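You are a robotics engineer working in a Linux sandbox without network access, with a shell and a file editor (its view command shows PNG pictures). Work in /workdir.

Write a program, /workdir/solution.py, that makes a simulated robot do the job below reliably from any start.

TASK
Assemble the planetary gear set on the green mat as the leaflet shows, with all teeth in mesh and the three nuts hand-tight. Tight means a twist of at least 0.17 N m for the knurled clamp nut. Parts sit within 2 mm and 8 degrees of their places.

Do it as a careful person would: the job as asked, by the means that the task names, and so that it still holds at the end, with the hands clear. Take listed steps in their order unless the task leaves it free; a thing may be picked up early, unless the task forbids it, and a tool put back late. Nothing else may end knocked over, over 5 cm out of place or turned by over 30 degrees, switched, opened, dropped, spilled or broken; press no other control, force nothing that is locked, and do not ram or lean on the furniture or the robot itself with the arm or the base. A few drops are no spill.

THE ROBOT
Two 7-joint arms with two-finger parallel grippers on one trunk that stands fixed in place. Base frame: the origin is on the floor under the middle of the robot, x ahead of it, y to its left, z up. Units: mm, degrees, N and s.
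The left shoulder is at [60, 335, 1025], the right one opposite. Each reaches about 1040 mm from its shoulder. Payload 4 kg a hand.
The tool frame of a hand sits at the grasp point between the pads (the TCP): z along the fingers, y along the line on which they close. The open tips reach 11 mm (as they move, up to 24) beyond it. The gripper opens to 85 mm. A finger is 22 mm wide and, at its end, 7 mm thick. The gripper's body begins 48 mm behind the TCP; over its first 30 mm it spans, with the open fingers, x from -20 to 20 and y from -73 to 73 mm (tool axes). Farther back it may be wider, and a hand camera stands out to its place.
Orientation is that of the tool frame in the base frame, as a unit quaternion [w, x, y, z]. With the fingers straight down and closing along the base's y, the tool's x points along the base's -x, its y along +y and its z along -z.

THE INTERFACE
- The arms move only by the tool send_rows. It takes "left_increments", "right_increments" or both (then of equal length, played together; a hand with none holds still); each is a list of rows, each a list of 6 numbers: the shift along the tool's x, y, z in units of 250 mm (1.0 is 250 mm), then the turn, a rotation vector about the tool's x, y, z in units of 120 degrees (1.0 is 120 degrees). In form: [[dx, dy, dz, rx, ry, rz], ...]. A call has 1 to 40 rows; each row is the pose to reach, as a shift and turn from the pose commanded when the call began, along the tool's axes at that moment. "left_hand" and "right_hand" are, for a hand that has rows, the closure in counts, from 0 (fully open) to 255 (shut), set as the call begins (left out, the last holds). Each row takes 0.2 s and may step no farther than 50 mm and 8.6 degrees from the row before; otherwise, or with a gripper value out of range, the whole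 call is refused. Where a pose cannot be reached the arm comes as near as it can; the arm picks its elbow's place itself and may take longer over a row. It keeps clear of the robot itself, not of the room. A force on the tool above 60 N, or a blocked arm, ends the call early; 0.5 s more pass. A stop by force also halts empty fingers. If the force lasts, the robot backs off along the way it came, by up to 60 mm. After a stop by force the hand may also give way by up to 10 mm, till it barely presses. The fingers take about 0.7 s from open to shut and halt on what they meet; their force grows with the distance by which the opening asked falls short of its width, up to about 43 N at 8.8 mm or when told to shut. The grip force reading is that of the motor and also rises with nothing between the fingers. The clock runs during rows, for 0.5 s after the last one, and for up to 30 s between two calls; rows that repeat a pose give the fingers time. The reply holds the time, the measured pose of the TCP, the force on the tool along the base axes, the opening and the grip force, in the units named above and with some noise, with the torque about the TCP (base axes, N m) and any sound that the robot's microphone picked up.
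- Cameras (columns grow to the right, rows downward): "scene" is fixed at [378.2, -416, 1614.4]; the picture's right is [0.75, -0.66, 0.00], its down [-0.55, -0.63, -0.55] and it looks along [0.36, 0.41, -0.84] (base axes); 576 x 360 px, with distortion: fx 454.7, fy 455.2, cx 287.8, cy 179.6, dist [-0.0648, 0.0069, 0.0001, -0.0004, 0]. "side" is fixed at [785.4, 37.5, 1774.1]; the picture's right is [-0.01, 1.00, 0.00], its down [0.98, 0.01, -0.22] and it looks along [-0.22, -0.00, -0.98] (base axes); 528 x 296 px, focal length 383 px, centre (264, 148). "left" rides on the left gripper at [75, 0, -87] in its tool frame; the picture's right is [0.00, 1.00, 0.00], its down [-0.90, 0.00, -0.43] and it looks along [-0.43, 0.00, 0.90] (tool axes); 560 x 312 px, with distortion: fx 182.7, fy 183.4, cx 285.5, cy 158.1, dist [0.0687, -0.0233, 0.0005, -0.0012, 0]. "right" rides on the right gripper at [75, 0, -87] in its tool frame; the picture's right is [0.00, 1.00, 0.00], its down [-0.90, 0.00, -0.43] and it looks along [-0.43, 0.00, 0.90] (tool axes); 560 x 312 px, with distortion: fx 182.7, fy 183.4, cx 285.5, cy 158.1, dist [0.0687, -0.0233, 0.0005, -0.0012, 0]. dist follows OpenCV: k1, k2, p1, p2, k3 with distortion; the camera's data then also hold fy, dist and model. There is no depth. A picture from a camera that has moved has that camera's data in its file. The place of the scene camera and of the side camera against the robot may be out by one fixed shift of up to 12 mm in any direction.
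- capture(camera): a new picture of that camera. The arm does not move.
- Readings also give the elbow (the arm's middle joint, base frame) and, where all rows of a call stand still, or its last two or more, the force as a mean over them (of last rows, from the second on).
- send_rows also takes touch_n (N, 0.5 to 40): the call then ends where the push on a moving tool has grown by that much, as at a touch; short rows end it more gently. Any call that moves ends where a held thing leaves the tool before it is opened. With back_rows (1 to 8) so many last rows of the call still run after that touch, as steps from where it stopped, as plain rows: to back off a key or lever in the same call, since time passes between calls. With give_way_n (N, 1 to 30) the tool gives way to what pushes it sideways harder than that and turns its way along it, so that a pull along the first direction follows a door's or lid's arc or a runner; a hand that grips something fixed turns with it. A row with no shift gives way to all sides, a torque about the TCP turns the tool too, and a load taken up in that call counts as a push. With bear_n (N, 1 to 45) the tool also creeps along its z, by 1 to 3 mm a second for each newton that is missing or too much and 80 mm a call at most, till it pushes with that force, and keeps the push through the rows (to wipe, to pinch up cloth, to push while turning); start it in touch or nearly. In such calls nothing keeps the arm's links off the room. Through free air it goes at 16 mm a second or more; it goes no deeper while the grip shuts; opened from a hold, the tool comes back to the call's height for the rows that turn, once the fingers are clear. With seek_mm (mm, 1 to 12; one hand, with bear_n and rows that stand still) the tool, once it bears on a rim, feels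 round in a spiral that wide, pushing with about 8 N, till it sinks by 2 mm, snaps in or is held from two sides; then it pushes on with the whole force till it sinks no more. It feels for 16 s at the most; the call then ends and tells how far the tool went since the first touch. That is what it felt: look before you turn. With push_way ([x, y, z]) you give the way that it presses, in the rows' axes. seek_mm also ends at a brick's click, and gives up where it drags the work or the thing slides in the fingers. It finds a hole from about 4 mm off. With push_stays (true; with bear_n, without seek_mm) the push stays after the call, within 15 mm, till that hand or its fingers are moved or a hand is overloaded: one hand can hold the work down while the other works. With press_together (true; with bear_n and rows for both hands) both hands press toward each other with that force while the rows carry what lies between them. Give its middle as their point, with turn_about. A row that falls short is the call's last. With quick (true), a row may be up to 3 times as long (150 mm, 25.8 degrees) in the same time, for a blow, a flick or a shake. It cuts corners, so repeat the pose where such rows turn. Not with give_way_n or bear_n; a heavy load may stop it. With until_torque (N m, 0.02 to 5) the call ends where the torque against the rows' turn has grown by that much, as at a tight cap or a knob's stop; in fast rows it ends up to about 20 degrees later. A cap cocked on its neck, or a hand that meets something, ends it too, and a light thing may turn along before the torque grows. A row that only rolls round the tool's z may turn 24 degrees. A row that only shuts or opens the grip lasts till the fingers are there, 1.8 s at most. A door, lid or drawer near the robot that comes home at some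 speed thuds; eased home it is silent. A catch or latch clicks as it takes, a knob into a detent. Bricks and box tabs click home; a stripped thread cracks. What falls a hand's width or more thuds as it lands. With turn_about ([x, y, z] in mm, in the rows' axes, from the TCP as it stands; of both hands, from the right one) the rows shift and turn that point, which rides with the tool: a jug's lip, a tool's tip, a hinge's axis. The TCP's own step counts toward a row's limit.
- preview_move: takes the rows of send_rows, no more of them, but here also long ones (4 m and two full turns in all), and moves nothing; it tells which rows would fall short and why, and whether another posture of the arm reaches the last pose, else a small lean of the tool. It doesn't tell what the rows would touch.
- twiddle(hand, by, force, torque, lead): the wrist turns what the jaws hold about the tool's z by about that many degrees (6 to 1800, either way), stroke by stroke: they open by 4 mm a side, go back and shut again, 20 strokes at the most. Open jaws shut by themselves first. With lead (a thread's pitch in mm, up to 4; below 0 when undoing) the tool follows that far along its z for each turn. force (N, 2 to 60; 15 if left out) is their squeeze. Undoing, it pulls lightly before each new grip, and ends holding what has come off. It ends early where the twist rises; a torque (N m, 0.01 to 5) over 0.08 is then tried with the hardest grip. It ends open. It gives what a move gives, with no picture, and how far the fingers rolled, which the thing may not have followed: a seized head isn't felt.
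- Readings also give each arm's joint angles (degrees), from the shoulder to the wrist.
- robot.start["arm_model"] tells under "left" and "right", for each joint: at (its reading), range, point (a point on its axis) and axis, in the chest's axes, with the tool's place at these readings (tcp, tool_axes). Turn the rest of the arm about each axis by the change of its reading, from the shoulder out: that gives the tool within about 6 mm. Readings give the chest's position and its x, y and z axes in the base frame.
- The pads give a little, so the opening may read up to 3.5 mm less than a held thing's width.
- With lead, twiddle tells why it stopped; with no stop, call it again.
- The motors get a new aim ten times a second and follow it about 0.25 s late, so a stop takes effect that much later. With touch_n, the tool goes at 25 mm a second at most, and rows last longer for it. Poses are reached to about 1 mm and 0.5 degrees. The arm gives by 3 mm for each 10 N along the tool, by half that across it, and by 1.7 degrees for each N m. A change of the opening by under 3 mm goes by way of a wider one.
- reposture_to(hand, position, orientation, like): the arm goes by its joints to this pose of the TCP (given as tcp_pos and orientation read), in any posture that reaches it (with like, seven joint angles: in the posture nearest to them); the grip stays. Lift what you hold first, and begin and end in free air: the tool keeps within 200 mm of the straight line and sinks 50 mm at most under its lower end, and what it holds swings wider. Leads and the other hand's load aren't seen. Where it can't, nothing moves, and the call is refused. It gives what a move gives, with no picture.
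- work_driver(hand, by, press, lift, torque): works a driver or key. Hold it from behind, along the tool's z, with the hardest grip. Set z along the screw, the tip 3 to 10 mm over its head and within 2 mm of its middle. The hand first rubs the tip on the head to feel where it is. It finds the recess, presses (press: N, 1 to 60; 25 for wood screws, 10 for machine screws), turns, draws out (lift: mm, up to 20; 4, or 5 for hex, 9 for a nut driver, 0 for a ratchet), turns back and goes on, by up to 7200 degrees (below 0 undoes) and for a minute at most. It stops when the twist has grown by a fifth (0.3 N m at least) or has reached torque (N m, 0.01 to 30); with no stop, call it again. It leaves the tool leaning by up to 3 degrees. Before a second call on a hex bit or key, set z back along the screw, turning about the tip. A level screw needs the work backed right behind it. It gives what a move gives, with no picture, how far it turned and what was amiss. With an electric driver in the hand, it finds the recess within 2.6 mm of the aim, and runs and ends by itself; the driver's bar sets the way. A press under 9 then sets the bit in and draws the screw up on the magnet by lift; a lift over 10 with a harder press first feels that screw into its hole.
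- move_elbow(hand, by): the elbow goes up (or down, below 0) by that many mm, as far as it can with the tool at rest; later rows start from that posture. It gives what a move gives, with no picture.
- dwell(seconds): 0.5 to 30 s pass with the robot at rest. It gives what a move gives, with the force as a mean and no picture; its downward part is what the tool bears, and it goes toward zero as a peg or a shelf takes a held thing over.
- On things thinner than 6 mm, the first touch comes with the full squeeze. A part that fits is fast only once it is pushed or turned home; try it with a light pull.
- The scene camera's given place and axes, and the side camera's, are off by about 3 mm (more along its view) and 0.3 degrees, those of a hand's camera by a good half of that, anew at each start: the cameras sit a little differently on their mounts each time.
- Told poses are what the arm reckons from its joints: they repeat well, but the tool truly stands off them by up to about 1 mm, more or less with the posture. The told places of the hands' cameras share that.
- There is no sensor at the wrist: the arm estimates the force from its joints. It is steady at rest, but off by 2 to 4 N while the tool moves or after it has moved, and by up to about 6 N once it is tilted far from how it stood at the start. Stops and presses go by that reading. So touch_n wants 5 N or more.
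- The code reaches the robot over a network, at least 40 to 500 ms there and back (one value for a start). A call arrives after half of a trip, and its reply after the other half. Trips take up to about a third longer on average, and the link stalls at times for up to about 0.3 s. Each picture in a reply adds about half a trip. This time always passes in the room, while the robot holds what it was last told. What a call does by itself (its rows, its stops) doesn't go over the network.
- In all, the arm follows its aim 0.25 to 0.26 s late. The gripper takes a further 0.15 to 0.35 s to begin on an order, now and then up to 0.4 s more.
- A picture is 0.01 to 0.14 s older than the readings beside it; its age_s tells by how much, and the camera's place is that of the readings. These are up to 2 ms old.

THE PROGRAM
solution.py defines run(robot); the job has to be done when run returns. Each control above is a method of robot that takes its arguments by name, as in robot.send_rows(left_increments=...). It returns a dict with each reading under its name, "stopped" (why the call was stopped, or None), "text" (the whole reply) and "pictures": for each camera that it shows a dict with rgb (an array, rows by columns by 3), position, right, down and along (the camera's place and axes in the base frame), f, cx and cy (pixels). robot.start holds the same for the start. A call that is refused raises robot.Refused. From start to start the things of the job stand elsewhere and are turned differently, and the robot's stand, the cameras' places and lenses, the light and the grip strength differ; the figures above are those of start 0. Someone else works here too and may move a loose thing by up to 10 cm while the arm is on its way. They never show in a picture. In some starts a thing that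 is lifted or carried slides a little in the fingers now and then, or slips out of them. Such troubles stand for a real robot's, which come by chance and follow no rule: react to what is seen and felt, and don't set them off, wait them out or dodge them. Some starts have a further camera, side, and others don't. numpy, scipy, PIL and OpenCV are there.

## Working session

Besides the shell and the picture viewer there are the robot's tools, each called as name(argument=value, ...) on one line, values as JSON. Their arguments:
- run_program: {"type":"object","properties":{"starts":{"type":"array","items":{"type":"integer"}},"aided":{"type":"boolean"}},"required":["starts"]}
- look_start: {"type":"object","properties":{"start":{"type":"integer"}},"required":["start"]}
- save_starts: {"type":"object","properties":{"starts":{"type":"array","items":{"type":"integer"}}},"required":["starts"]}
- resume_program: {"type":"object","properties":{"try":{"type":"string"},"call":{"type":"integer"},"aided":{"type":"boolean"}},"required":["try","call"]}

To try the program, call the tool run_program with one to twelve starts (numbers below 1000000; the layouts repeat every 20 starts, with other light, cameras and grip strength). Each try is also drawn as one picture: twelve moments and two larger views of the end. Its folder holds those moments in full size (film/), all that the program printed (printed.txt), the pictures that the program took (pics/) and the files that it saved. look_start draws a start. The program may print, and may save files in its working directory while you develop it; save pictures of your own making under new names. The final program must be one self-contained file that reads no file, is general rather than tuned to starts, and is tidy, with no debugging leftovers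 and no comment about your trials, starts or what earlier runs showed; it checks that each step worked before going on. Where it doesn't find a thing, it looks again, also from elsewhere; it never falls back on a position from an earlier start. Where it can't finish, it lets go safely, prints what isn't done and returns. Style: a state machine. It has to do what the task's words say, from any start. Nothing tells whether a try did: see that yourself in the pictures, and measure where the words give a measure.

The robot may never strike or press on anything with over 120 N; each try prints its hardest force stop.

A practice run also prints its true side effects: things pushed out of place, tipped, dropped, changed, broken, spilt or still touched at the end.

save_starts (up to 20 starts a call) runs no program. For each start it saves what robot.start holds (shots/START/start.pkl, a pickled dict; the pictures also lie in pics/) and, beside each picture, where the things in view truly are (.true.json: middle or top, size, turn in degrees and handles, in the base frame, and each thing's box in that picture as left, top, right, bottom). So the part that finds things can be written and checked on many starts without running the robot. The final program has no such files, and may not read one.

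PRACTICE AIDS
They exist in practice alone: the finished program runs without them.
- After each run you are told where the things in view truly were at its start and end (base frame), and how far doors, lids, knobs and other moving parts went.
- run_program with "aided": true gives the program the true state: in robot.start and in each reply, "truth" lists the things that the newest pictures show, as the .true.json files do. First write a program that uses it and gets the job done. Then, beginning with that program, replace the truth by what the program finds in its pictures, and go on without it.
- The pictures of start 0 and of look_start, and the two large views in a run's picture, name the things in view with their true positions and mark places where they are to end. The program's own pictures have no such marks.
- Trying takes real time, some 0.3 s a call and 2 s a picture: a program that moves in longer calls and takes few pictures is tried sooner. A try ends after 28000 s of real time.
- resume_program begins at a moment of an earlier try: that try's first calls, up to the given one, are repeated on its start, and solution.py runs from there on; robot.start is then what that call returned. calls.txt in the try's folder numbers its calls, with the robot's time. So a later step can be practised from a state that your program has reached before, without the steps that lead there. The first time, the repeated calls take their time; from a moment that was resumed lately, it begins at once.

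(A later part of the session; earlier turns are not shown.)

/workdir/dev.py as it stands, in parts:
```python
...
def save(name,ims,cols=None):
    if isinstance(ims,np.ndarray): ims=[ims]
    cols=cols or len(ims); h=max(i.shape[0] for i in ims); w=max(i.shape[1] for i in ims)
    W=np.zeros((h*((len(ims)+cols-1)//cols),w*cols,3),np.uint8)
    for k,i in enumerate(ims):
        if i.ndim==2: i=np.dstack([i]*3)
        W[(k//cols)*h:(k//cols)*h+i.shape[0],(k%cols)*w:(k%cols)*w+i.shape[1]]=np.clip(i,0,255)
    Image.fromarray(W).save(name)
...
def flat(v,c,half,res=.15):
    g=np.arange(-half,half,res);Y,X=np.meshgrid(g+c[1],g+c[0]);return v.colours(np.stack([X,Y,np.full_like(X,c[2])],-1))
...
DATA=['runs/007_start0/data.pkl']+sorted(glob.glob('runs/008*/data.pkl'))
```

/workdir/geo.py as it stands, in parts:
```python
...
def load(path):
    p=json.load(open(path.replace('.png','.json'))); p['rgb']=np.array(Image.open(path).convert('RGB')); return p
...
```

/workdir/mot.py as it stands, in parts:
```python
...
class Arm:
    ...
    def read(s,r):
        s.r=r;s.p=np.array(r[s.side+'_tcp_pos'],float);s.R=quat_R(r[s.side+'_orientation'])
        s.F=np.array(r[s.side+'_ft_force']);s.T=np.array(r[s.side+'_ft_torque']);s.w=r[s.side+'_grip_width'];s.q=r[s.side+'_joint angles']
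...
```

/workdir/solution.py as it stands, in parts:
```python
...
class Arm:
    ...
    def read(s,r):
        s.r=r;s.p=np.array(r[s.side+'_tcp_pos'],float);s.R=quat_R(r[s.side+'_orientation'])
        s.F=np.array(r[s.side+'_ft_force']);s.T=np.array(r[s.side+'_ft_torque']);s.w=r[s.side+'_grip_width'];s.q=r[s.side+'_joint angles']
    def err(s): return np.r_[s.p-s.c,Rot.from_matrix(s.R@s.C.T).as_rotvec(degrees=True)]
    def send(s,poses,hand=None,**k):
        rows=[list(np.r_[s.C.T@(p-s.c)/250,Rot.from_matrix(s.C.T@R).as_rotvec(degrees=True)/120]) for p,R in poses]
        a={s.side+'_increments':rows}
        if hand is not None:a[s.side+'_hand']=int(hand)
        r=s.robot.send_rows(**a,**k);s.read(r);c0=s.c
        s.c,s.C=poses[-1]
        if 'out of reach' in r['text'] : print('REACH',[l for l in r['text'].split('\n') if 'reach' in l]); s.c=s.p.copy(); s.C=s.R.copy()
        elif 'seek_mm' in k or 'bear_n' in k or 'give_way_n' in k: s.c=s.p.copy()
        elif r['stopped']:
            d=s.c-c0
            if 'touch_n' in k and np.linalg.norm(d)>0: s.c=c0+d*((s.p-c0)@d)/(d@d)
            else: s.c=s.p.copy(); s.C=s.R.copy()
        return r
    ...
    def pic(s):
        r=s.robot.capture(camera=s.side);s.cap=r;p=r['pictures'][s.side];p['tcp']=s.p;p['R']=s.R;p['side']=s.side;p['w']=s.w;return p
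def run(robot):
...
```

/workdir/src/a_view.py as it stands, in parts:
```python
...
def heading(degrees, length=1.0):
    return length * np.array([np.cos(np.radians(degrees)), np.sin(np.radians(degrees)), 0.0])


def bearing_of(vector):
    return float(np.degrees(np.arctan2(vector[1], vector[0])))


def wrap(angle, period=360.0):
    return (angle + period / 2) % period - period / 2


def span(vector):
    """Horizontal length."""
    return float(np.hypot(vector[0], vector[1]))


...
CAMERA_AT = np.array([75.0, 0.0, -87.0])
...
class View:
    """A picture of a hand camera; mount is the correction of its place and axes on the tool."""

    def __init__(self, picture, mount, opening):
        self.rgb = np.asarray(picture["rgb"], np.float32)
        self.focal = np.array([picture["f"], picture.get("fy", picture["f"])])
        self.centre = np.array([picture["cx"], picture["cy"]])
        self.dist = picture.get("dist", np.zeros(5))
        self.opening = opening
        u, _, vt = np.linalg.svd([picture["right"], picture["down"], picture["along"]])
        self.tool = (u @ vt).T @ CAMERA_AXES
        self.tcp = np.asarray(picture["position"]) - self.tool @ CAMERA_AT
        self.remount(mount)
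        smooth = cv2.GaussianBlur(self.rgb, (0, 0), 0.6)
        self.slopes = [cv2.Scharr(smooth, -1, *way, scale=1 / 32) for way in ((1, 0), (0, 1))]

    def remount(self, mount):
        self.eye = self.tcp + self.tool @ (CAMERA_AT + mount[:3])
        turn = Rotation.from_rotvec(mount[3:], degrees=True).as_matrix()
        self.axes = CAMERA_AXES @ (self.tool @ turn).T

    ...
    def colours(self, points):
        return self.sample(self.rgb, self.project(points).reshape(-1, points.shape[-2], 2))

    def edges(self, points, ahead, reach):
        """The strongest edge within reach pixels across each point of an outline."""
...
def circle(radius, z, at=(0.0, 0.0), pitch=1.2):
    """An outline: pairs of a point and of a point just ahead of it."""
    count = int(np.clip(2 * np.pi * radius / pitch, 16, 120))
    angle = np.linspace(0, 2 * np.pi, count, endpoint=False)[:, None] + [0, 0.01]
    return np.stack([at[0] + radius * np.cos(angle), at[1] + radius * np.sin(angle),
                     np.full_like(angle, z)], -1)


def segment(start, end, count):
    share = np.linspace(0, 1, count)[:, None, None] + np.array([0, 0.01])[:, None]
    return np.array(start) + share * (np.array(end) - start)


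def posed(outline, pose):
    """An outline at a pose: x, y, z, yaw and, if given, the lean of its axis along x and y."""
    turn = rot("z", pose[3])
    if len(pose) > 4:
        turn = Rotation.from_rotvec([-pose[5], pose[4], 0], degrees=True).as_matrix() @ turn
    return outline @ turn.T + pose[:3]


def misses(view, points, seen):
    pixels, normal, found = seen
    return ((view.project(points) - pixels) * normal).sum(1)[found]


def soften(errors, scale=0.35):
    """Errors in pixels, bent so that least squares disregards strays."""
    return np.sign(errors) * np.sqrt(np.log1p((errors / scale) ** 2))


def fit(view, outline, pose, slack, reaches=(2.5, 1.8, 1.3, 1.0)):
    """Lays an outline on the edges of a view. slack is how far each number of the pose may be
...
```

```bash
cd /workdir; python3 - <<'EOF'
s=open('src/a_view.py').read()
s=s.replace('''    """A picture of a hand camera; mount is the correction of its place and axes on the tool."""

    def __init__(self, picture, mount, opening):''','''    """A picture of a hand camera. mount corrects its place and axes on the tool, and shift takes
    its given place into the frame of the arm's own readings."""

    def __init__(self, picture, mount, shift, opening):''')
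s=s.replace("self.tool @ CAMERA_AT\n","self.tool @ CAMERA_AT + shift\n",1)
open('src/a_view.py','w').write(s)
EOF
cat >> dev.py <<'EOF'
def dataset(f,side,mount=np.zeros(6)):
    T,D=pickle.load(open(f,'rb')); P=[p for p in D if p['side']==side]
    b=np.mean([p['tcp']-View(p,np.zeros(6),0,0).tcp for p in P],0)
    V=[View(p,mount,b,p['w']) for p in P]
    for v,p in zip(V,P):
        v.tag=p['tag'];v.t=p['t'];v.truth=p.get('truth') or [dict(t,centre=[578,216,737]) if 'ring g' in t['name'] and p['tag']!='survey' and p['tag']!='cal' else t for t in T]
    return V
EOF
cat > t3.py <<'EOF'
from dev import *
G=dict(rh=6.3,rim=65.9,hr=5,sr=5,sx=60,sy=68,sz=-19.2,bx=71.6,by=79.4,bz=-23.3,y1=42.7,y2=42.7,x2=-11)
def H(g):
    return np.concatenate([circle(1,0,pitch=.2)*[g['rh'],g['rh'],0]+heading(a,33.75) for a in (0,120,240)]+[circle(g['rim'],g['hr'])]+[circle(1,0,pitch=.3)*g['sr']+(i*g['sx'],j*g['sy'],g['sz']) for i in(-1,1) for j in(-1,1)]
 +[segment((i*g['bx'],-62,g['bz']),(i*g['bx'],62,g['bz']),24) for i in(-1,1)]+[segment((-55,j*g['by'],g['bz']),(55,j*g['by'],g['bz']),24) for j in(-1,1)])
def F(g): return np.concatenate([segment((7,j*g['y1'],11),(-7,j*g['y1'],11),8) for j in(-1,1)]+[segment((g['x2'],j*g['y2'],6),(g['x2'],j*g['y2'],-16),10) for j in(-1,1)])
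cal=pickle.load(open('cal.pkl','rb'));S={k:[v for v in dataset(*k) if v.tag=='cal'] for k in cal};X={k:cal[k].copy() for k in cal}
def err(k,x,h,f,seen,sc=.35):
    r=[x[:3]/3,x[3:6]/.3,[(x[8]-765)*(10 if it<2 else 1.5)]]
    for v,(s,t) in zip(S[k],seen):
        v.remount(x[:6]); r.append(soften(misses(v,posed(h[:,0],x[6:]),s),sc))
        if it>=2:r.append(soften(misses(v,f[:,0]@v.tool.T+v.tcp,t),sc))
    return np.concatenate(r)
for it in range(5):
    h,f=H(G),F(G);seen={}
    for k in S:
        seen[k]=[]
        for v in S[k]:
            v.remount(X[k][:6]);p=fit(v,h,X[k][6:],[3,3,3,1],(1.5,1))[0]
            seen[k].append((v.edges(*posed(h,p).transpose(1,0,2),1.0),v.edges(*(f@v.tool.T+v.tcp).transpose(1,0,2),2.0)))
    if it<1:
        for k in S: X[k]=least_squares(lambda x:err(k,x,h,f,seen[k]),X[k]).x
        continue
    keys=list(G);K=list(S)
    # joint Gauss-Newton
    for _ in range(4):
        g0=np.array([G[a] for a in keys]);A=np.eye(len(keys)+10*len(K))*1e-3;b=np.zeros(len(A))
        for n,k in enumerate(K):
            z=np.r_[g0,X[k]];fn=lambda z:err(k,z[len(keys):],H(dict(zip(keys,z))),F(dict(zip(keys,z))),seen[k])
            r=fn(z);J=np.array([(fn(z+1e-4*e)-r)/1e-4 for e in np.eye(len(z))]).T
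            ix=np.r_[np.arange(len(keys)),len(keys)+10*n+np.arange(10)];A[np.ix_(ix,ix)]+=J.T@J;b[ix]-=J.T@r
        d=np.linalg.solve(A,b)*.8;G=dict(zip(keys,g0+d[:len(keys)]))
        for n,k in enumerate(K): X[k]=X[k]+d[len(keys)+10*n:][:10]
    print({a:round(float(b),2) for a,b in G.items()})
for k in S:
    err(k,X[k],H(G),F(G),seen[k]);print(k[0][5:16],k[1][0],X[k],np.array([fit(v,H(G),X[k][6:],[5,5,5,0],(1,1))[0][2]-X[k][8] for v in S[k]]))
pickle.dump(X,open('cal2.pkl','wb'))
EOF
time python3 t3.py
```

```text
{'rh': 6.48, 'rim': 66.06, 'hr': 4.6, 'sr': 5.06, 'sx': 60.08, 'sy': 68.19, 'sz': -19.19, 'bx': 71.77, 'by': 79.69, 'bz': -23.99, 'y1': 42.7, 'y2': 42.7, 'x2': -11.0}
{'rh': 6.5, 'rim': 66.08, 'hr': 4.57, 'sr': 5.08, 'sx': 60.08, 'sy': 68.19, 'sz': -19.09, 'bx': 71.78, 'by': 79.73, 'bz': -24.1, 'y1': 43.32, 'y2': 46.63, 'x2': -18.75}
{'rh': 6.5, 'rim': 66.08, 'hr': 4.57, 'sr': 5.08, 'sx': 60.07, 'sy': 68.18, 'sz': -19.05, 'bx': 71.78, 'by': 79.74, 'bz': -24.14, 'y1': 43.33, 'y2': 45.67, 'x2': -16.82}
{'rh': 6.5, 'rim': 66.07, 'hr': 4.57, 'sr': 5.08, 'sx': 60.07, 'sy': 68.17, 'sz': -19.01, 'bx': 71.78, 'by': 79.74, 'bz': -24.14, 'y1': 43.33, 'y2': 45.43, 'x2': -16.36}
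007_start0/ l [ -1.05   1.41  -0.09  -0.01  -0.31  -0.11 704.72  39.26 765.51  -0.05] [ 0.33 -0.13 -0.1   0.07 -0.05]
007_start0/ r [ -2.04   0.24  -2.69   0.04  -0.08  -0.13 704.95  39.12 765.66   0.01] [ 0.25 -0.42 -0.04  0.35  0.14]
008_start13 l [ -0.94   0.42   1.64  -0.21  -0.25  -0.12 704.29  39.91 764.23  -0.05] [ 0.25  0.09 -0.16 -0.2   0.19]
008_start13 r [ -0.92   0.99  -0.51  -0.2   -0.08  -0.15 704.49  39.75 764.93   0.09] [-0.   -0.1  -0.19  0.13  0.19]
008_start2/ l [ -0.16  -0.37  -0.64  -0.24  -0.12  -0.09 704.36  39.85 764.47  -0.06] [ 0.41  0.26 -0.2   0.02 -0.16]
008_start2/ r [  1.31  -0.92  -1.88  -0.07  -0.08   0.03 705.04  39.19 765.09   0.04] [ 0.31 -0.05 -0.31  0.23  0.04]
008_start31 l [ -1.11   0.35  -2.26  -0.13  -0.03  -0.17 704.13  39.71 764.53   0.01] [ 0.42 -0.13 -0.27  0.11  0.18]
008_start31 r [ -0.61   0.45   1.04  -0.06  -0.2   -0.02 704.06  40.58 764.71   0.03] [ 0.4   0.03 -0.14 -0.12  0.1 ]
008_start8/ l [ -0.98  -0.34  -0.99  -0.18  -0.44  -0.14 705.06  39.97 765.57   0.07] [ 0.16  0.29 -0.1  -0.13 -0.06]
008_start8/ r [ -0.97  -0.12  -0.14   0.1   -0.05  -0.16 705.11  38.87 764.92   0.06] [ 0.38 -0.2   0.01  0.13 -0.07]
008_start9/ l [ -0.32  -0.68  -3.3   -0.14  -0.1   -0.03 704.6   40.37 764.76  -0.07] [ 0.4   0.13 -0.3  -0.07 -0.02]
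008_start9/ r [  1.5    0.35  -3.91  -0.21  -0.19  -0.26 704.45  39.86 765.01   0.06] [ 0.38 -0.22 -0.17  0.17  0.07]
real	0m14.231s
user	0m14.646s
sys	0m0.843s
```

```bash
cd /workdir; sed -i 's/self.centre = np.array(\[picture\["cx"\], picture\["cy"\]\])/self.centre = np.array([picture["cx"], picture["cy"]]) - 0.5/' src/a_view.py
cat > src/b_models.py <<'EOF'


# ---------------------------------------------------------------- the shapes of things

PIN_ANGLES, PIN_RADIUS = (0.0, 120.0, 240.0), 33.75
POST_ANGLES, POST_RADIUS = (60.0, 180.0, 300.0), 40.0
FLOOR_HEIGHT = 35.0          # of the housing's floor over the mat
HOLES = np.concatenate([circle(6.5, 0, heading(a, PIN_RADIUS)) for a in PIN_ANGLES])
BASE = np.concatenate(
    [circle(66.07, 4.6)]
    + [circle(5.1, -19, (i * 60.07, j * 68.17)) for i in (-1, 1) for j in (-1, 1)]
    + [segment((i * 71.8, -62, -24.1), (i * 71.8, 62, -24.1), 24) for i in (-1, 1)]
    + [segment((-55, j * 79.7, -24.1), (55, j * 79.7, -24.1), 24) for j in (-1, 1)])
HOUSING = np.concatenate([HOLES, BASE])
OPEN_PADS = np.concatenate(
    [segment((7, j * 42.76, 9.7), (-7, j * 42.76, 9.7), 8) for j in (-1, 1)]
    + [segment((-11, j * 42.76, 1), (-11, j * 42.76, -19), 10) for j in (-1, 1)])
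EOF
cat > src/c_find.py <<'EOF'


# ---------------------------------------------------------------- finding things

def calibrate(views, housing):
    """The camera's mount and the housing's pose, from views with the fingers wide open."""
    values = np.r_[np.zeros(6), housing]
    for scale in (3.0, 0.35, 0.35):
        seen = []
        for view in views:
            view.remount(values[:6])
            nudges = [(0, 0)] if scale < 1 else [(i, j) for i in (-3, 0, 3) for j in (-3, 0, 3)]
            tries = [fit(view, HOUSING, values[6:] + [i, j, 0, 0], (6, 6, 6, 2), (3, 2, 1.3, 1))
                     for i, j in nudges]
            model = posed(HOUSING, max(tries, key=lambda t: t[1])[0])
            pads = OPEN_PADS @ view.tool.T + view.tcp
            seen.append((view.edges(model[:, 0], model[:, 1], 1.0), pads[:, 0],
                         view.edges(pads[:, 0], pads[:, 1], 5.0 if scale > 1 else 2.0)))

        def errors(trial):
            rows = [trial[:3] / 2, trial[3:6] / 0.2]
            points = posed(HOUSING[:, 0], trial[6:])
            for view, (on_housing, pads, on_pads) in zip(views, seen):
                view.remount(trial[:6])
                rows += [soften(misses(view, points, on_housing), scale),
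                         soften(misses(view, pads, on_pads), scale)]
            return np.concatenate(rows)

        values = least_squares(errors, values, max_nfev=30).x
    errors(values)
    quality = min(fit(view, HOUSING, values[6:], (1, 1, 1, 0), (1,))[1] for view in views)
    return values[:6], values[6:], quality
EOF
cat > t4.py <<'EOF'
from dev import *
X={}
for f in DATA:
    for side in('left','right'):
        m,h,q=calibrate([v for v in dataset(f,side) if v.tag=='cal'],np.array([707,38,767,0.]));X[f,side]=(m,h);print(m,h,round(q,2))
pickle.dump(X,open('cal3.pkl','wb'))
M={'planet pin':(46,[5.5]),'bronze planet bush':(24,[9,6.3]),'planet gear':(24,[13,9.3]),'sun gear shaft':(54,[7.5]),'knurled clamp nut':(26,[12.3,4]),'sun shaft bearing':(13,[16,7.5]),'toothed ring gear':(14,[61.7,55.7]),'carrier top plate':(18,[19.5,16.3])}
ims=[]
for name,(h,rs) in M.items():
    prof=[];res=[];stack=[]
    for (f,side),(m,H) in X.items():
        for v in dataset(f,side,m):
            if v.tag!=name: continue
            t=min([t for t in v.truth if t['name']==name],key=lambda t:span(np.array(t['centre'])-v.t['centre']))
            if span(np.array(t['centre'])-v.t['centre'])>5: continue
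            o=np.concatenate([circle(r,h) for r in rs]); c=np.array(t['centre'],float); c[2]=H[2]-35
            if 'plate' in name: c[:2]+=heading(t['yaw'],0)[:2]
            p,q=max([fit(v,o,np.r_[c+[a,b,0],0],[4,4,0,0]) for a in (-2,0,2) for b in (-2,0,2)],key=lambda t:t[1]); res.append(np.r_[p[:2]-c[:2]-(H[:2]-[705,40]),q])
            r=np.arange(0,max(rs)+4,.1);a=np.linspace(0,2*np.pi,90,endpoint=False)
            P=np.stack([p[0]+np.outer(r,np.cos(a)),p[1]+np.outer(r,np.sin(a)),np.full((len(r),90),p[2]+h)],-1)
            prof.append(np.median(np.linalg.norm(np.gradient(cv2.GaussianBlur(v.colours(P),(1,5),0),axis=0),axis=2),1)*10)
            half=max(rs)*1.7 if max(rs)<19 else 66
            if len(stack)<2: stack.append(flat(v,p[:3]+[0,0,h if 'plate' not in name else 5],half,half/200))
    g=np.mean(prof,0);pk=[(round(r[i],1),round(g[i])) for i in range(1,len(r)-1) if g[i]>g[i-1] and g[i]>=g[i+1] and g[i]>.25*g.max()]
    res=np.array(res);print(name,[(float(a),b) for a,b in pk],'err',res.mean(0),res.std(0),res[:,2].min())
    ims.append(stack[0])
save('v/a.png',ims,4)
EOF
time python3 t4.py
```

```text
[-0.86  1.38 -0.05  0.09 -0.24 -0.01] [704.67  39.28 765.61  -0.1 ] 0.7
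[-1.77  0.21 -2.61  0.15 -0.03 -0.06] [704.91  39.08 765.72  -0.01] 0.63
[-0.73  0.39  1.68 -0.1  -0.18 -0.05] [704.23  39.93 764.33  -0.09] 0.68
[-0.73  0.98 -0.47 -0.09 -0.01 -0.05] [704.45  39.73 765.04   0.03] 0.67
[ 0.   -0.36 -0.6  -0.12 -0.04 -0.03] [704.33  39.86 764.53  -0.08] 0.62
[ 1.36 -0.92 -1.89  0.06  0.03  0.06] [705.01  39.16 765.18   0.03] 0.71
[-0.87  0.34 -2.16 -0.02  0.03 -0.09] [704.09  39.72 764.58  -0.03] 0.68
[-0.41  0.49  1.09  0.06 -0.13  0.07] [704.02  40.56 764.81  -0.01] 0.71
[-0.8  -0.31 -0.97 -0.05 -0.36 -0.08] [705.    39.99 765.67   0.04] 0.67
[-0.79 -0.13 -0.13  0.23  0.02 -0.11] [705.07  38.83 765.03   0.05] 0.71
[-0.14 -0.65 -3.23 -0.01 -0.03  0.03] [704.56  40.38 764.8   -0.08] 0.67
[ 1.54  0.35 -3.87 -0.1  -0.08 -0.18] [704.43  39.85 765.07   0.02] 0.73
planet pin [(5.2, 96)] err [-0.41  0.04  0.65] [0.39 0.24 0.1 ] 0.5
bronze planet bush [(6.4, 61), (8.7, 33), (8.9, 33)] err [-0.32 -0.05  0.89] [0.26 0.26 0.06] 0.7468354430379747
planet gear [(9.3, 52), (13.2, 34), (14.2, 28), (15.1, 18), (15.6, 17), (16.4, 23)] err [-0.06  0.1   0.62] [0.31 0.25 0.07] 0.49137931034482757
sun gear shaft [(6.2, 13), (7.5, 47)] err [ 0.22 -0.06  0.8 ] [0.47 0.19 0.1 ] 0.6666666666666666
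knurled clamp nut [(4.3, 34), (12.4, 42)] err [-0.33  0.15  0.86] [0.31 0.44 0.03] 0.8214285714285714
sun shaft bearing [(7.8, 43), (8.3, 37), (9.1, 38), (9.4, 34), (9.6, 35), (10.0, 33), (10.2, 31), (10.9, 25), (12.8, 23), (14.0, 53), (14.3, 54), (14.8, 44), (15.5, 41), (16.0, 55)] err [-0.02  0.28  0.63] [0.47 0.39 0.06] 0.5327868852459017
toothed ring gear [(56.3, 101), (61.6, 91)] err [0.34 0.17 0.78] [0.24 0.21 0.03] 0.7583333333333333
carrier top plate [(8.4, 19), (8.7, 20), (9.1, 22), (9.3, 23), (17.0, 64), (19.7, 59)] err [ 0.5  -2.81  0.51] [0.64 0.34 0.03] 0.47058823529411764
real	0m49.139s
user	0m53.005s
sys	0m1.200s
```

View /workdir/v/a.png

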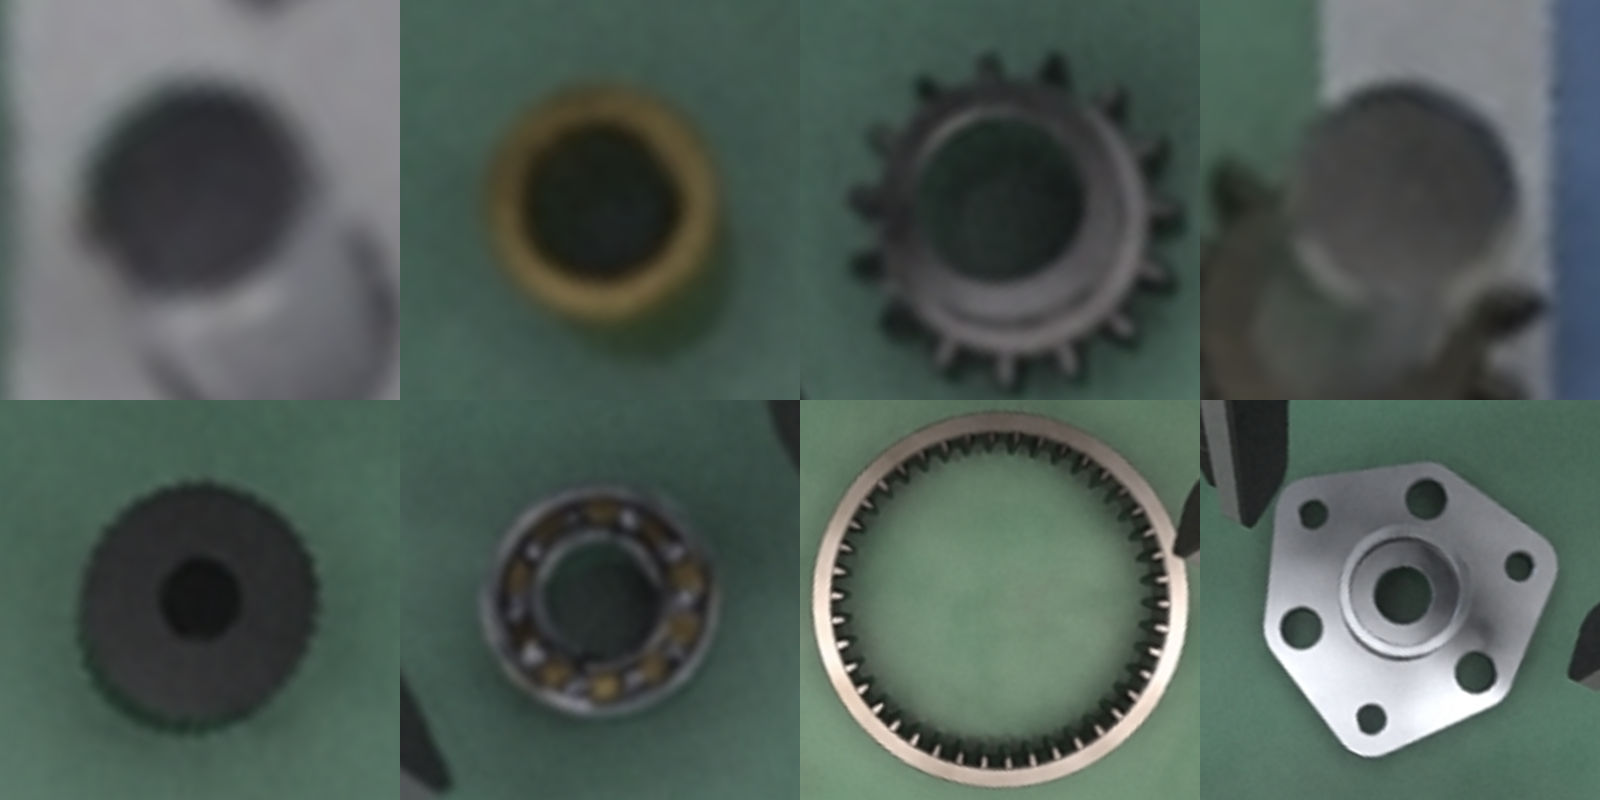

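```bash
cd /workdir; cat >> src/b_models.py <<'EOF'


def rims(*pairs):
    return np.concatenate([circle(radius, z) for radius, z in pairs])


class Kind:
    """A kind of part; heights count from its foot. It is gripped where it is `width` thick,
    with the fingertips `tips` over its foot."""

    def __init__(self, name, height, radius, outline, width, tips, teeth=None):
        self.name, self.height, self.radius, self.outline = name, height, radius, outline
        self.width, self.tips, self.teeth = width, tips, teeth


RING = Kind("ring gear", 14, 62, rims((56.3, 14), (61.6, 14)), 11.5, 5.0, 42)
PIN = Kind("planet pin", 42, 6, rims((5.2, 42)), 12, 29.5)
BUSH = Kind("bush", 24, 9, rims((6.4, 24), (8.8, 24)), 18, 17.0)
PLANET = Kind("planet gear", 24, 21, rims((9.3, 24), (13.2, 24)), 26.5, 17.5, 15)
SUN = Kind("sun shaft", 54, 17, rims((7.5, 54)), 15, 36.0, 12)
PLATE = Kind("top plate", 18, 51, np.concatenate(
    [rims((17.0, 18), (19.7, 18))]
    + [circle(6.8, 5, heading(a, PIN_RADIUS)) for a in PIN_ANGLES]
    + [circle(4.9, 5, heading(a, POST_RADIUS)) for a in POST_ANGLES]), 39.5, 10.0)
NUT = Kind("clamp nut", 26, 12.5, rims((4.3, 26), (12.4, 26)), 25, 17.0)
BEARING = Kind("bearing", 13, 16, rims((7.8, 13), (14.1, 13), (16.0, 13)), 32, 7.0)
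EOF
cat >> src/c_find.py <<'EOF'


def polar(view, pose, radii, z, count=360):
    """Colours on circles round the axis of a part, by radius and by degree."""
    angle = np.linspace(0, 2 * np.pi, count, endpoint=False)
    points = np.stack([np.outer(radii, np.cos(angle)), np.outer(radii, np.sin(angle)),
                       np.full((len(radii), count), float(z))], -1)
    return view.colours(posed(points, np.r_[pose[:3], 0, pose[4:]]))


def tooth_phase(view, kind, pose):
    """The direction of one tooth of a gear, and how clearly its teeth show (0 to 1)."""
    if kind is RING:
        signal = np.log(polar(view, pose, np.arange(53.6, 55.3, 0.4), 14, 720).sum(2) + 20)
    else:
        band = np.arange(kind.radius - 4.0, kind.radius - 1.0, 0.4)
        colour = polar(view, pose, band, 9.0, 720)
        signal = colour[..., 0] - colour[..., 1]
        signal = signal / (signal.std() + 1) - 0.5 * colour.mean(2) / (colour.mean(2).std() + 1)
    signal = signal.mean(0)
    pitch = 720 // kind.teeth
    local = np.convolve(np.tile(signal, 3), np.ones(pitch) / pitch, "same")[720:1440]
    signal = signal - local
    signal = np.tanh(signal / (1.5 * signal.std() + 1e-9))
    wave = np.mean(signal * np.exp(1j * kind.teeth * np.linspace(0, 2 * np.pi, 720, endpoint=False)))
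    return np.degrees(np.angle(wave)) / kind.teeth, float(np.sqrt(2) * abs(wave) / (signal.std() + 1e-9))
EOF
cat > t5.py <<'EOF'
from dev import *
X=pickle.load(open('cal3.pkl','rb'))
K={'planet gear':PLANET,'sun gear shaft':SUN,'toothed ring gear':RING,'carrier top plate':PLATE}
for name,k in K.items():
    out=[]
    for (f,side),(m,H) in X.items():
        for v in dataset(f,side,m):
            if v.tag!=name: continue
            t=min([t for t in v.truth if t['name']==name],key=lambda t:span(np.array(t['centre'])-v.t['centre']))
            c=np.array(t['centre'],float); c[2]=H[2]-35
            if k is PLATE:
                p,q=max([fit(v,k.outline,np.r_[c+[0,-2.5,0],y],[4,4,0,8]) for y in range(0,120,6)],key=lambda t:t[1]); out.append((wrap(p[3]-t['yaw'],120),q))
                for R0,A,r0 in ((33.75,PIN_ANGLES,6.8),(40,POST_ANGLES,4.9)):
                    best=max((fit(v,np.concatenate([circle(r,z,heading(a,R0)) for a in A]),p,[0,0,0.001,0],(.7,))[1],r,z) for r in np.arange(r0-.6,r0+.6,.2) for z in (4,5,6,7)); print(np.array(best),end='')
                continue
            p,q=fit(v,k.outline,np.r_[c,0],[4,4,0,0]); ph,s=tooth_phase(v,k,p); out.append((wrap(ph-t['yaw'],360/k.teeth),s))
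    print(name,np.array(out).T)
EOF
python3 t5.py
cat > src/d_arm.py <<'EOF'


# ---------------------------------------------------------------- the arms

DOWN = np.diag([-1.0, 1.0, -1.0])
SHUT = 255


class Trouble(Exception):
    """A step did not work."""


def counts(opening):
    return int(np.clip(round((85.1 - opening) / 0.335), 0, SHUT))


def tip_length(opening):
    """How far the fingertips reach beyond the TCP."""
    return float(np.interp(opening, (0, 13, 21, 31, 45, 65, 85), (24.6, 24.8, 24.6, 23.9, 22.3, 18.3, 11.6)))


def axes_of(attitude):
    """The tool's axes at an attitude: the heading of its camera side, the tilt of the fingers
    toward that side, and a roll about the fingers."""
    turn, tilt, roll = attitude
    return rot("z", turn + 180) @ rot("y", tilt) @ DOWN @ rot("z", roll)


class Arm:
    """One arm. aim and attitude are what it was last told; the rest is what it last read."""

    def __init__(self, robot, side):
        self.robot, self.side = robot, side
        self.sign = 1 if side == "left" else -1
        self.shoulder = np.array([60.0, 335.0 * self.sign, 1025.0])
        self.mount, self.shifts = np.zeros(6), []
        self.read(robot.start)
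        self.aim, self.aim_axes = self.tcp.copy(), self.axes.copy()
        self.attitude = np.array([wrap(bearing_of(self.axes[:, 0]) + 180 * self.sign) - 180 * self.sign, 0, 0])

    def read(self, reply):
        w, x, y, z = reply[self.side + "_orientation"]
        self.axes = Rotation.from_quat([x, y, z, w]).as_matrix()
        self.tcp = np.array(reply[self.side + "_tcp_pos"], float)
        self.force = np.array(reply[self.side + "_ft_force"], float)
        self.torque = np.array(reply[self.side + "_ft_torque"], float)
        self.opening = float(reply[self.side + "_grip_width"])
        self.stopped, self.text = reply["stopped"], reply["text"]

    def adopt(self):
        """Takes the pose that was reached as the pose that is commanded."""
        self.aim, self.aim_axes = self.tcp.copy(), self.axes.copy()
        turn = bearing_of(self.axes[:, 1]) + 90
        tilt = np.degrees(np.arcsin(np.clip(self.axes[2, 0], -1, 1)))
        self.attitude = np.array([self.attitude[0] + wrap(turn - self.attitude[0]), tilt, 0])

    def send(self, poses, grip=None, **options):
        """Plays poses (place, attitude). Returns whether the last one was reached."""
        rows = [[*(self.aim_axes.T @ (place - self.aim) / 250),
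                 *(Rotation.from_matrix(self.aim_axes.T @ axes_of(attitude)).as_rotvec(degrees=True) / 120)]
                for place, attitude in poses]
        options[self.side + "_increments"] = [[float(n) for n in row] for row in rows]
        if grip is not None:
            options[self.side + "_hand"] = grip
        self.read(self.robot.send_rows(**options))
        start, (goal, attitude) = self.aim, poses[-1]
        self.aim, self.aim_axes, self.attitude = goal.copy(), axes_of(attitude), attitude.copy()
        if "out of reach" in self.text:
            self.adopt()
            return False
        if "bear_n" in options or "give_way_n" in options:
            self.adopt()
        elif self.stopped and "touch_n" in options and span(goal - start) < 0.01:
            self.aim[2] = self.tcp[2]
        elif self.stopped:
            self.adopt()
        return not self.stopped

    def move(self, *places, attitude=None, grip=None, step=35.0, rest=1, **options):
        """Goes through the places, turning to the attitude on the longest leg."""
        places = [self.aim] + [np.array(place, float) for place in places or [self.aim]]
        goal = self.attitude if attitude is None else np.array(attitude, float)
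        legs = [np.linalg.norm(b - a) for a, b in zip(places, places[1:])]
        turning = int(np.argmax([span(b - a) for a, b in zip(places, places[1:])]))
        poses = []
        for leg, (a, b) in enumerate(zip(places, places[1:])):
            first = self.attitude if leg <= turning else goal
            last = goal if leg >= turning else self.attitude
            count = int(np.ceil(max(legs[leg] / step, np.abs(last - first).sum() / 8)))
            poses += [(a + (b - a) * i / count, first + (last - first) * i / count) for i in range(1, count + 1)]
        poses += [(places[-1], goal)] * max(rest, 0 if poses else 1)
        size = 20 if np.abs(goal - self.attitude).sum() > 160 else 40
        return all(self.send(poses[i:i + size], grip, **options) for i in range(0, len(poses), size))

    def go(self, *places, **options):
        """A move through free air, which has to arrive."""
        if not self.move(*places, **options):
            raise Trouble(f"the {self.side} hand did not get to its place ({self.stopped or 'out of reach'})")

    def set_fingers(self, grip):
        self.move(grip=grip, rest=5)

    def rest(self, seconds=0.5):
        self.read(self.robot.dwell(seconds=seconds))

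    def look(self):
        picture = self.robot.capture(camera=self.side)["pictures"][self.side]
        view = View(picture, self.mount, 0, self.opening)
        self.shifts.append(self.tcp - view.tcp)
        view.tcp = view.tcp + np.median(self.shifts, 0)
        view.remount(self.mount)
        return view
EOF
cat > build.sh <<'EOF'
#!/bin/bash
# usage: build.sh extra.py...  -> solution.py
cat src/[a-d]_*.py "$@" > solution.py && python3 -m py_compile solution.py
EOF
chmod +x build.sh
cat > xlib.py <<'EOF'

import pickle,time
np.set_printoptions(precision=2,suppress=True,linewidth=170)
class Spy:
    def __init__(s,r): s.r=r; s.start=r.start; s.n=0; s.truth=r.start.get('truth'); s.Refused=r.Refused
    def __getattr__(s,k):
        def f(**a):
            x=getattr(s.r,k)(**a); s.n+=1; s.truth=x.get('truth') or s.truth; s.last=x; return x
        return f
NAMES={RING:'toothed ring gear',PIN:'planet pin',BUSH:'bronze planet bush',PLANET:'planet gear',SUN:'sun gear shaft',PLATE:'carrier top plate',NUT:'knurled clamp nut',BEARING:'sun shaft bearing'}
class X:
    def __init__(s,robot,state=None):
        s.r=Spy(robot); s.L=Arm(s.r,'left'); s.R=Arm(s.r,'right'); s.V=[]
        if state:
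            d=pickle.load(open(state,'rb'))
            for A in (s.L,s.R): A.__dict__.update(d[A.side])
            s.r.n=d['n']
    def mark(s,name):
        d={A.side:{k:v for k,v in A.__dict__.items() if k!='robot'} for A in (s.L,s.R)}; d['n']=s.r.n
        pickle.dump(d,open(name+'.pkl','wb')); print('MARK',name,'call',s.r.n)
        for v in s.V: v.__dict__.pop('slopes',None); v.rgb=v.rgb.astype(np.uint8)
        pickle.dump([v.__dict__ for v in s.V],open('views.pkl','wb'))
    def look(s,A,tag):
        v=A.look(); import copy; w=copy.copy(v); w.tag=tag; w.truth=s.r.truth; w.side=A.side; w.H=getattr(A,'H',None); w.mount=A.mount; s.V.append(w); return v
    def true(s,k,near):
        t=min([t for t in s.r.truth if t['name']==NAMES[k]],key=lambda t:np.linalg.norm(np.array(t['centre'])-near)); return t
    def say(s,A,tag,k=None):
        t=s.true(k,A.tcp) if k else None
        extra=[l for l in A.text.split('\n') if not any(l.startswith(p) for p in('time_s','left_','right_','chest','left joints','right joints'))]
        print(s.r.n,tag,A.tcp,'F',A.force,'T',A.torque,'w',A.opening,(t['centre'],t['yaw'],t['tilt']) if t else '',' | '.join(extra)[:330])
    def park(s,A): A.go([*A.aim[:2],max(A.aim[2],880)],[480,400*A.sign,960],attitude=(0,0,0),grip=0)
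    def cal(s,A):
        c=np.array([705,40,765.]);o=np.array([0,22,0.]);z=axes_of(o)[:,2];V=[]
        for d,dy,roll in((150,50,0),(80,0,-100),(80,0,100),(70,0,0)):
            A.go(c-d*z+[0,dy*A.sign,0],attitude=o+[0,0,roll],grip=0);V.append(s.look(A,'cal'))
        A.mount,A.H,q=calibrate(V,np.r_[c,0]);print(A.side,A.mount,A.H,q)
    def over(s,A,p,att=None,grip=None): A.go([*A.aim[:2],max(A.aim[2],A.H[2]+95)],[*p[:2],A.H[2]+95],p,attitude=att,grip=grip)
    def pick(s,A,k,att,lead=-3,which=None):
        ts=[t for t in s.r.truth if t['name']==NAMES[k] and span(np.array(t['centre'])-A.H[:3])>70]
        c=np.array(ts[0]['centre'],float);c[2]=A.H[2]-35+(4 if k is PIN else 0)
        if k is PLATE: c[1]-=2.5
        s.over(A,c+[0,0,k.height+32],att,counts(k.width+24))
        v=s.look(A,'pre '+k.name)
        p,q=max([fit(v,k.outline,np.r_[c,y],[4,4,0,8 if k is PLATE else 0]) for y in (range(0,120,6) if k is PLATE else [0])],key=lambda t:t[1])
        if k.teeth: p[3]=tooth_phase(v,k,p)[0]
        print('seen',k.name,p,q)
        R=axes_of(att);g=p[:3]+[0,0,k.tips]-R@[lead,0,tip_length(k.width)]
        A.go(g+[0,0,4]);A.go(A.aim+g-A.tcp,step=5);A.set_fingers(SHUT);s.say(A,'grip',k)
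        off=p[:3]-A.tcp; off=off-A.axes[:,1]*(off@A.axes[:,1]); A.foot=A.axes.T@off; A.spin=p[3]-att[0]
        A.go(A.aim+[0,0,40],step=10);s.say(A,'lift',k)
        v=s.look(A,'held '+k.name);e=np.r_[v.tcp+v.tool@A.foot,p[3]];p,q=fit(v,k.outline,e,[3,3,0,0]);print('   in hand',p[:3]-e[:3],q,wrap(tooth_phase(v,k,p)[0]-e[3],360/k.teeth) if k.teeth else '')
    def align(s,A,t,n=3):
        for i in range(n):
            e=t-(A.tcp+A.axes@A.foot)
            if span(e)<.25 and abs(e[2])<1:break
            A.go(A.aim+e,step=8)
        print('   aligned',i,t-(A.tcp+A.axes@A.foot))
    def foot(s,A): return A.tcp+A.axes@A.foot-A.H[:3]
    def put(s,A,k,xy,entry,seat,att,off=(0,0,0)):
        t=np.r_[xy[:2],A.H[2]+entry+2]+off
        s.over(A,t-axes_of(att)@A.foot+[0,0,6],att);s.align(A,t);s.look(A,'hover '+k.name)
        A.move(A.aim-[0,0,entry+2-seat+3],step=1.5,touch_n=8);s.say(A,'down %s'%s.foot(A),k)
        if s.foot(A)[2]>seat+2.5:
            A.move(rest=3,bear_n=12,seek_mm=3,push_way=list(A.aim_axes.T@-UP));s.say(A,'seek %s'%s.foot(A),k)
    def drop(s,A,k):
        A.set_fingers(counts(k.width+7));s.say(A,'open',k);A.go(A.aim+[0,0,35],step=10);s.look(A,'after '+k.name);s.say(A,'up',k)
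EOF
cat > x1.py <<'EOF'
def run(robot):
    x=X(robot);L,R=x.L,x.R
    x.park(L);x.park(R);x.cal(R);x.park(R);x.cal(L);x.mark('cal')
    A=L;k=RING
    for i in range(2):
        c=np.array(x.true(k,A.tcp)['centre'],float);c[2]=A.H[2]-35
        x.over(A,c+[-30,0,85],(0,22,0),0);v=x.look(A,'pre ring')
    c=np.array(x.true(k,A.tcp)['centre'],float);c[2]=A.H[2]-35
    p,q=fit(v,k.outline,np.r_[c,0],[4,4,0,0]);print(p,q)
    att=(30,0,0);g=p[:3]+heading(120,55.8)+[0,0,k.tips+tip_length(10)]
    x.over(A,g+[0,0,15],att,counts(26));A.go(A.aim+g-A.tcp,step=5);A.set_fingers(SHUT);x.say(A,'grip',k)
    A.foot=A.axes.T@(p[:3]-A.tcp)
    A.go(A.aim+[0,0,50],step=5);x.say(A,'lift',k);x.look(A,'held ring');A.rest(5);x.say(A,'5s',k)
    x.mark('ring')
    x.over(A,A.H[:3]+[0,0,62]-A.axes@A.foot);x.say(A,'over',k);x.look(A,'over ring');x.r.capture(camera='scene')
    x.mark('over')
EOF
./build.sh xlib.py x1.py
```

```text
planet gear [[-0.74  0.28 -0.42  0.34  0.23  0.07  0.25 -0.05  0.19  0.8  -0.44 -0.1   0.44  0.32 -0.73 -0.13 -0.07 -0.07]
 [ 0.9   0.89  0.86  0.84  0.79  0.86  0.91  0.88  0.87  0.84  0.87  0.82  0.87  0.87  0.8   0.87  0.82  0.88]]
sun gear shaft [[-0.27  0.19  0.17  0.52 -0.29  0.04]
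 [ 0.87  0.85  0.87  0.86  0.88  0.78]]
toothed ring gear [[ 0.15  0.31 -0.17 -0.15 -0.03 -0.16]
 [ 0.66  0.67  0.8   0.72  0.68  0.7 ]]
[0.84 7.   6.  ][0.93 4.9  6.  ][0.78 6.8  6.  ][0.79 4.9  6.  ][0.91 6.8  5.  ][0.92 4.7  6.  ][0.97 7.   6.  ][0.89 4.9  6.  ][0.9 7.  6. ][0.87 4.9  6.  ][0.84 7.   6.  ][0.91 4.9  6.  ]carrier top plate [[-30.15 -30.12 -29.92 -29.59 -30.02 -30.13]
 [  0.65   0.7    0.75   0.7    0.68   0.73]]
```

run_program(starts=[2], aided=true)

```text
start 2: the program ran to its end; ended at 88 s after 36 calls; force stops 0; side effects: none; picture: runs/009_start2/film.png
truly, at the start (base frame, mm): toothed ring gear middle [620.0, 225.0, 737.0], turned -128.0 degrees; planet pin middle [645.0, -95.0, 755.0], turned 137.0 degrees; bronze planet bush middle [568.0, -163.0, 742.0], turned -124.0 degrees; planet gear middle [663.0, -185.0, 742.0], turned 66.0 degrees; planet pin middle [695.0, -95.0, 755.0], turned -13.0 degrees; bronze planet bush middle [586.0, -247.0, 742.0], turned 106.0 degrees; planet gear middle [665.0, -270.0, 742.0], turned -7.0 degrees; planet pin middle [745.0, -95.0, 755.0], turned 85.0 degrees; bronze planet bush middle [535.0, 42.0, 742.0], turned -139.0 degrees; planet gear middle [747.0, -176.0, 742.0], turned 125.0 degrees; sun gear shaft middle [640.0, 401.0, 757.0], turned 35.0 degrees; carrier top plate middle [770.0, 211.0, 739.0], turned -163.0 degrees; sun shaft bearing middle [789.0, -278.0, 736.0], turned 179.0 degrees; knurled clamp nut middle [597.0, 346.0, 743.0], turned 10.0 degrees; knurled clamp nut middle [704.0, 345.0, 743.0], turned -23.0 degrees; knurled clamp nut middle [904.0, 341.0, 743.0], turned 1.0 degrees
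truly, at the end (base frame, mm): toothed ring gear middle [647.0, 211.0, 737.0], turned -128.0 degrees; planet pin middle [645.0, -95.0, 755.0], turned 137.0 degrees; bronze planet bush middle [568.0, -163.0, 742.0], turned -124.0 degrees; planet gear middle [663.0, -185.0, 742.0], turned 66.0 degrees; planet pin middle [695.0, -95.0, 755.0], turned -13.0 degrees; bronze planet bush middle [586.0, -247.0, 742.0], turned 106.0 degrees; planet gear middle [665.0, -270.0, 742.0], turned -7.0 degrees; planet pin middle [745.0, -95.0, 755.0], turned 85.0 degrees; bronze planet bush middle [535.0, 42.0, 742.0], turned -139.0 degrees; planet gear middle [747.0, -176.0, 742.0], turned 125.0 degrees; sun gear shaft middle [640.0, 401.0, 757.0], turned 35.0 degrees; carrier top plate middle [770.0, 211.0, 739.0], turned -163.0 degrees; sun shaft bearing middle [789.0, -278.0, 736.0], turned 179.0 degrees; knurled clamp nut middle [597.0, 346.0, 743.0], turned 10.0 degrees; knurled clamp nut middle [704.0, 345.0, 743.0], turned -23.0 degrees; knurled clamp nut middle [904.0, 341.0, 743.0], turned 1.0 degrees
right [ 1.13 -1.01 -1.85 -0.04  0.08  0.11] [705.    39.65 764.89  -0.04] 0.6895734597156398
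left [-0.14 -0.04 -0.55 -0.01  0.    0.06] [704.4   39.45 764.46  -0.12] 0.6658767772511849
MARK cal call 23
[619.47 224.92 729.46   0.  ] 0.65
30 grip [591.2 272.7 759.7] F [ 0.3  0.9 -0.1] T [-0.09  0.08 -0.06] w 0.0 ([647.0, 211.0, 737.0], -128.0, 0) 
31 lift [591.2 273.  809.6] F [ 0.4  0.3 -1.3] T [-0.02  0.19 -0.05] w 0.0 ([647.0, 211.0, 737.0], -128.0, 0) 
33 5s [591.2 273.  809.6] F [-0.1 -0.9 -1.4] T [ 0.15  0.11 -0.02] w 0.0 ([647.0, 211.0, 737.0], -128.0, 0) 
MARK ring call 33
34 over [676.4  86.8 856.5] F [ 0.2  0.8 -0.1] T [-0.14  0.15  0.02] w 0.0 ([647.0, 211.0, 737.0], -128.0, 0) 
MARK over call 36
```

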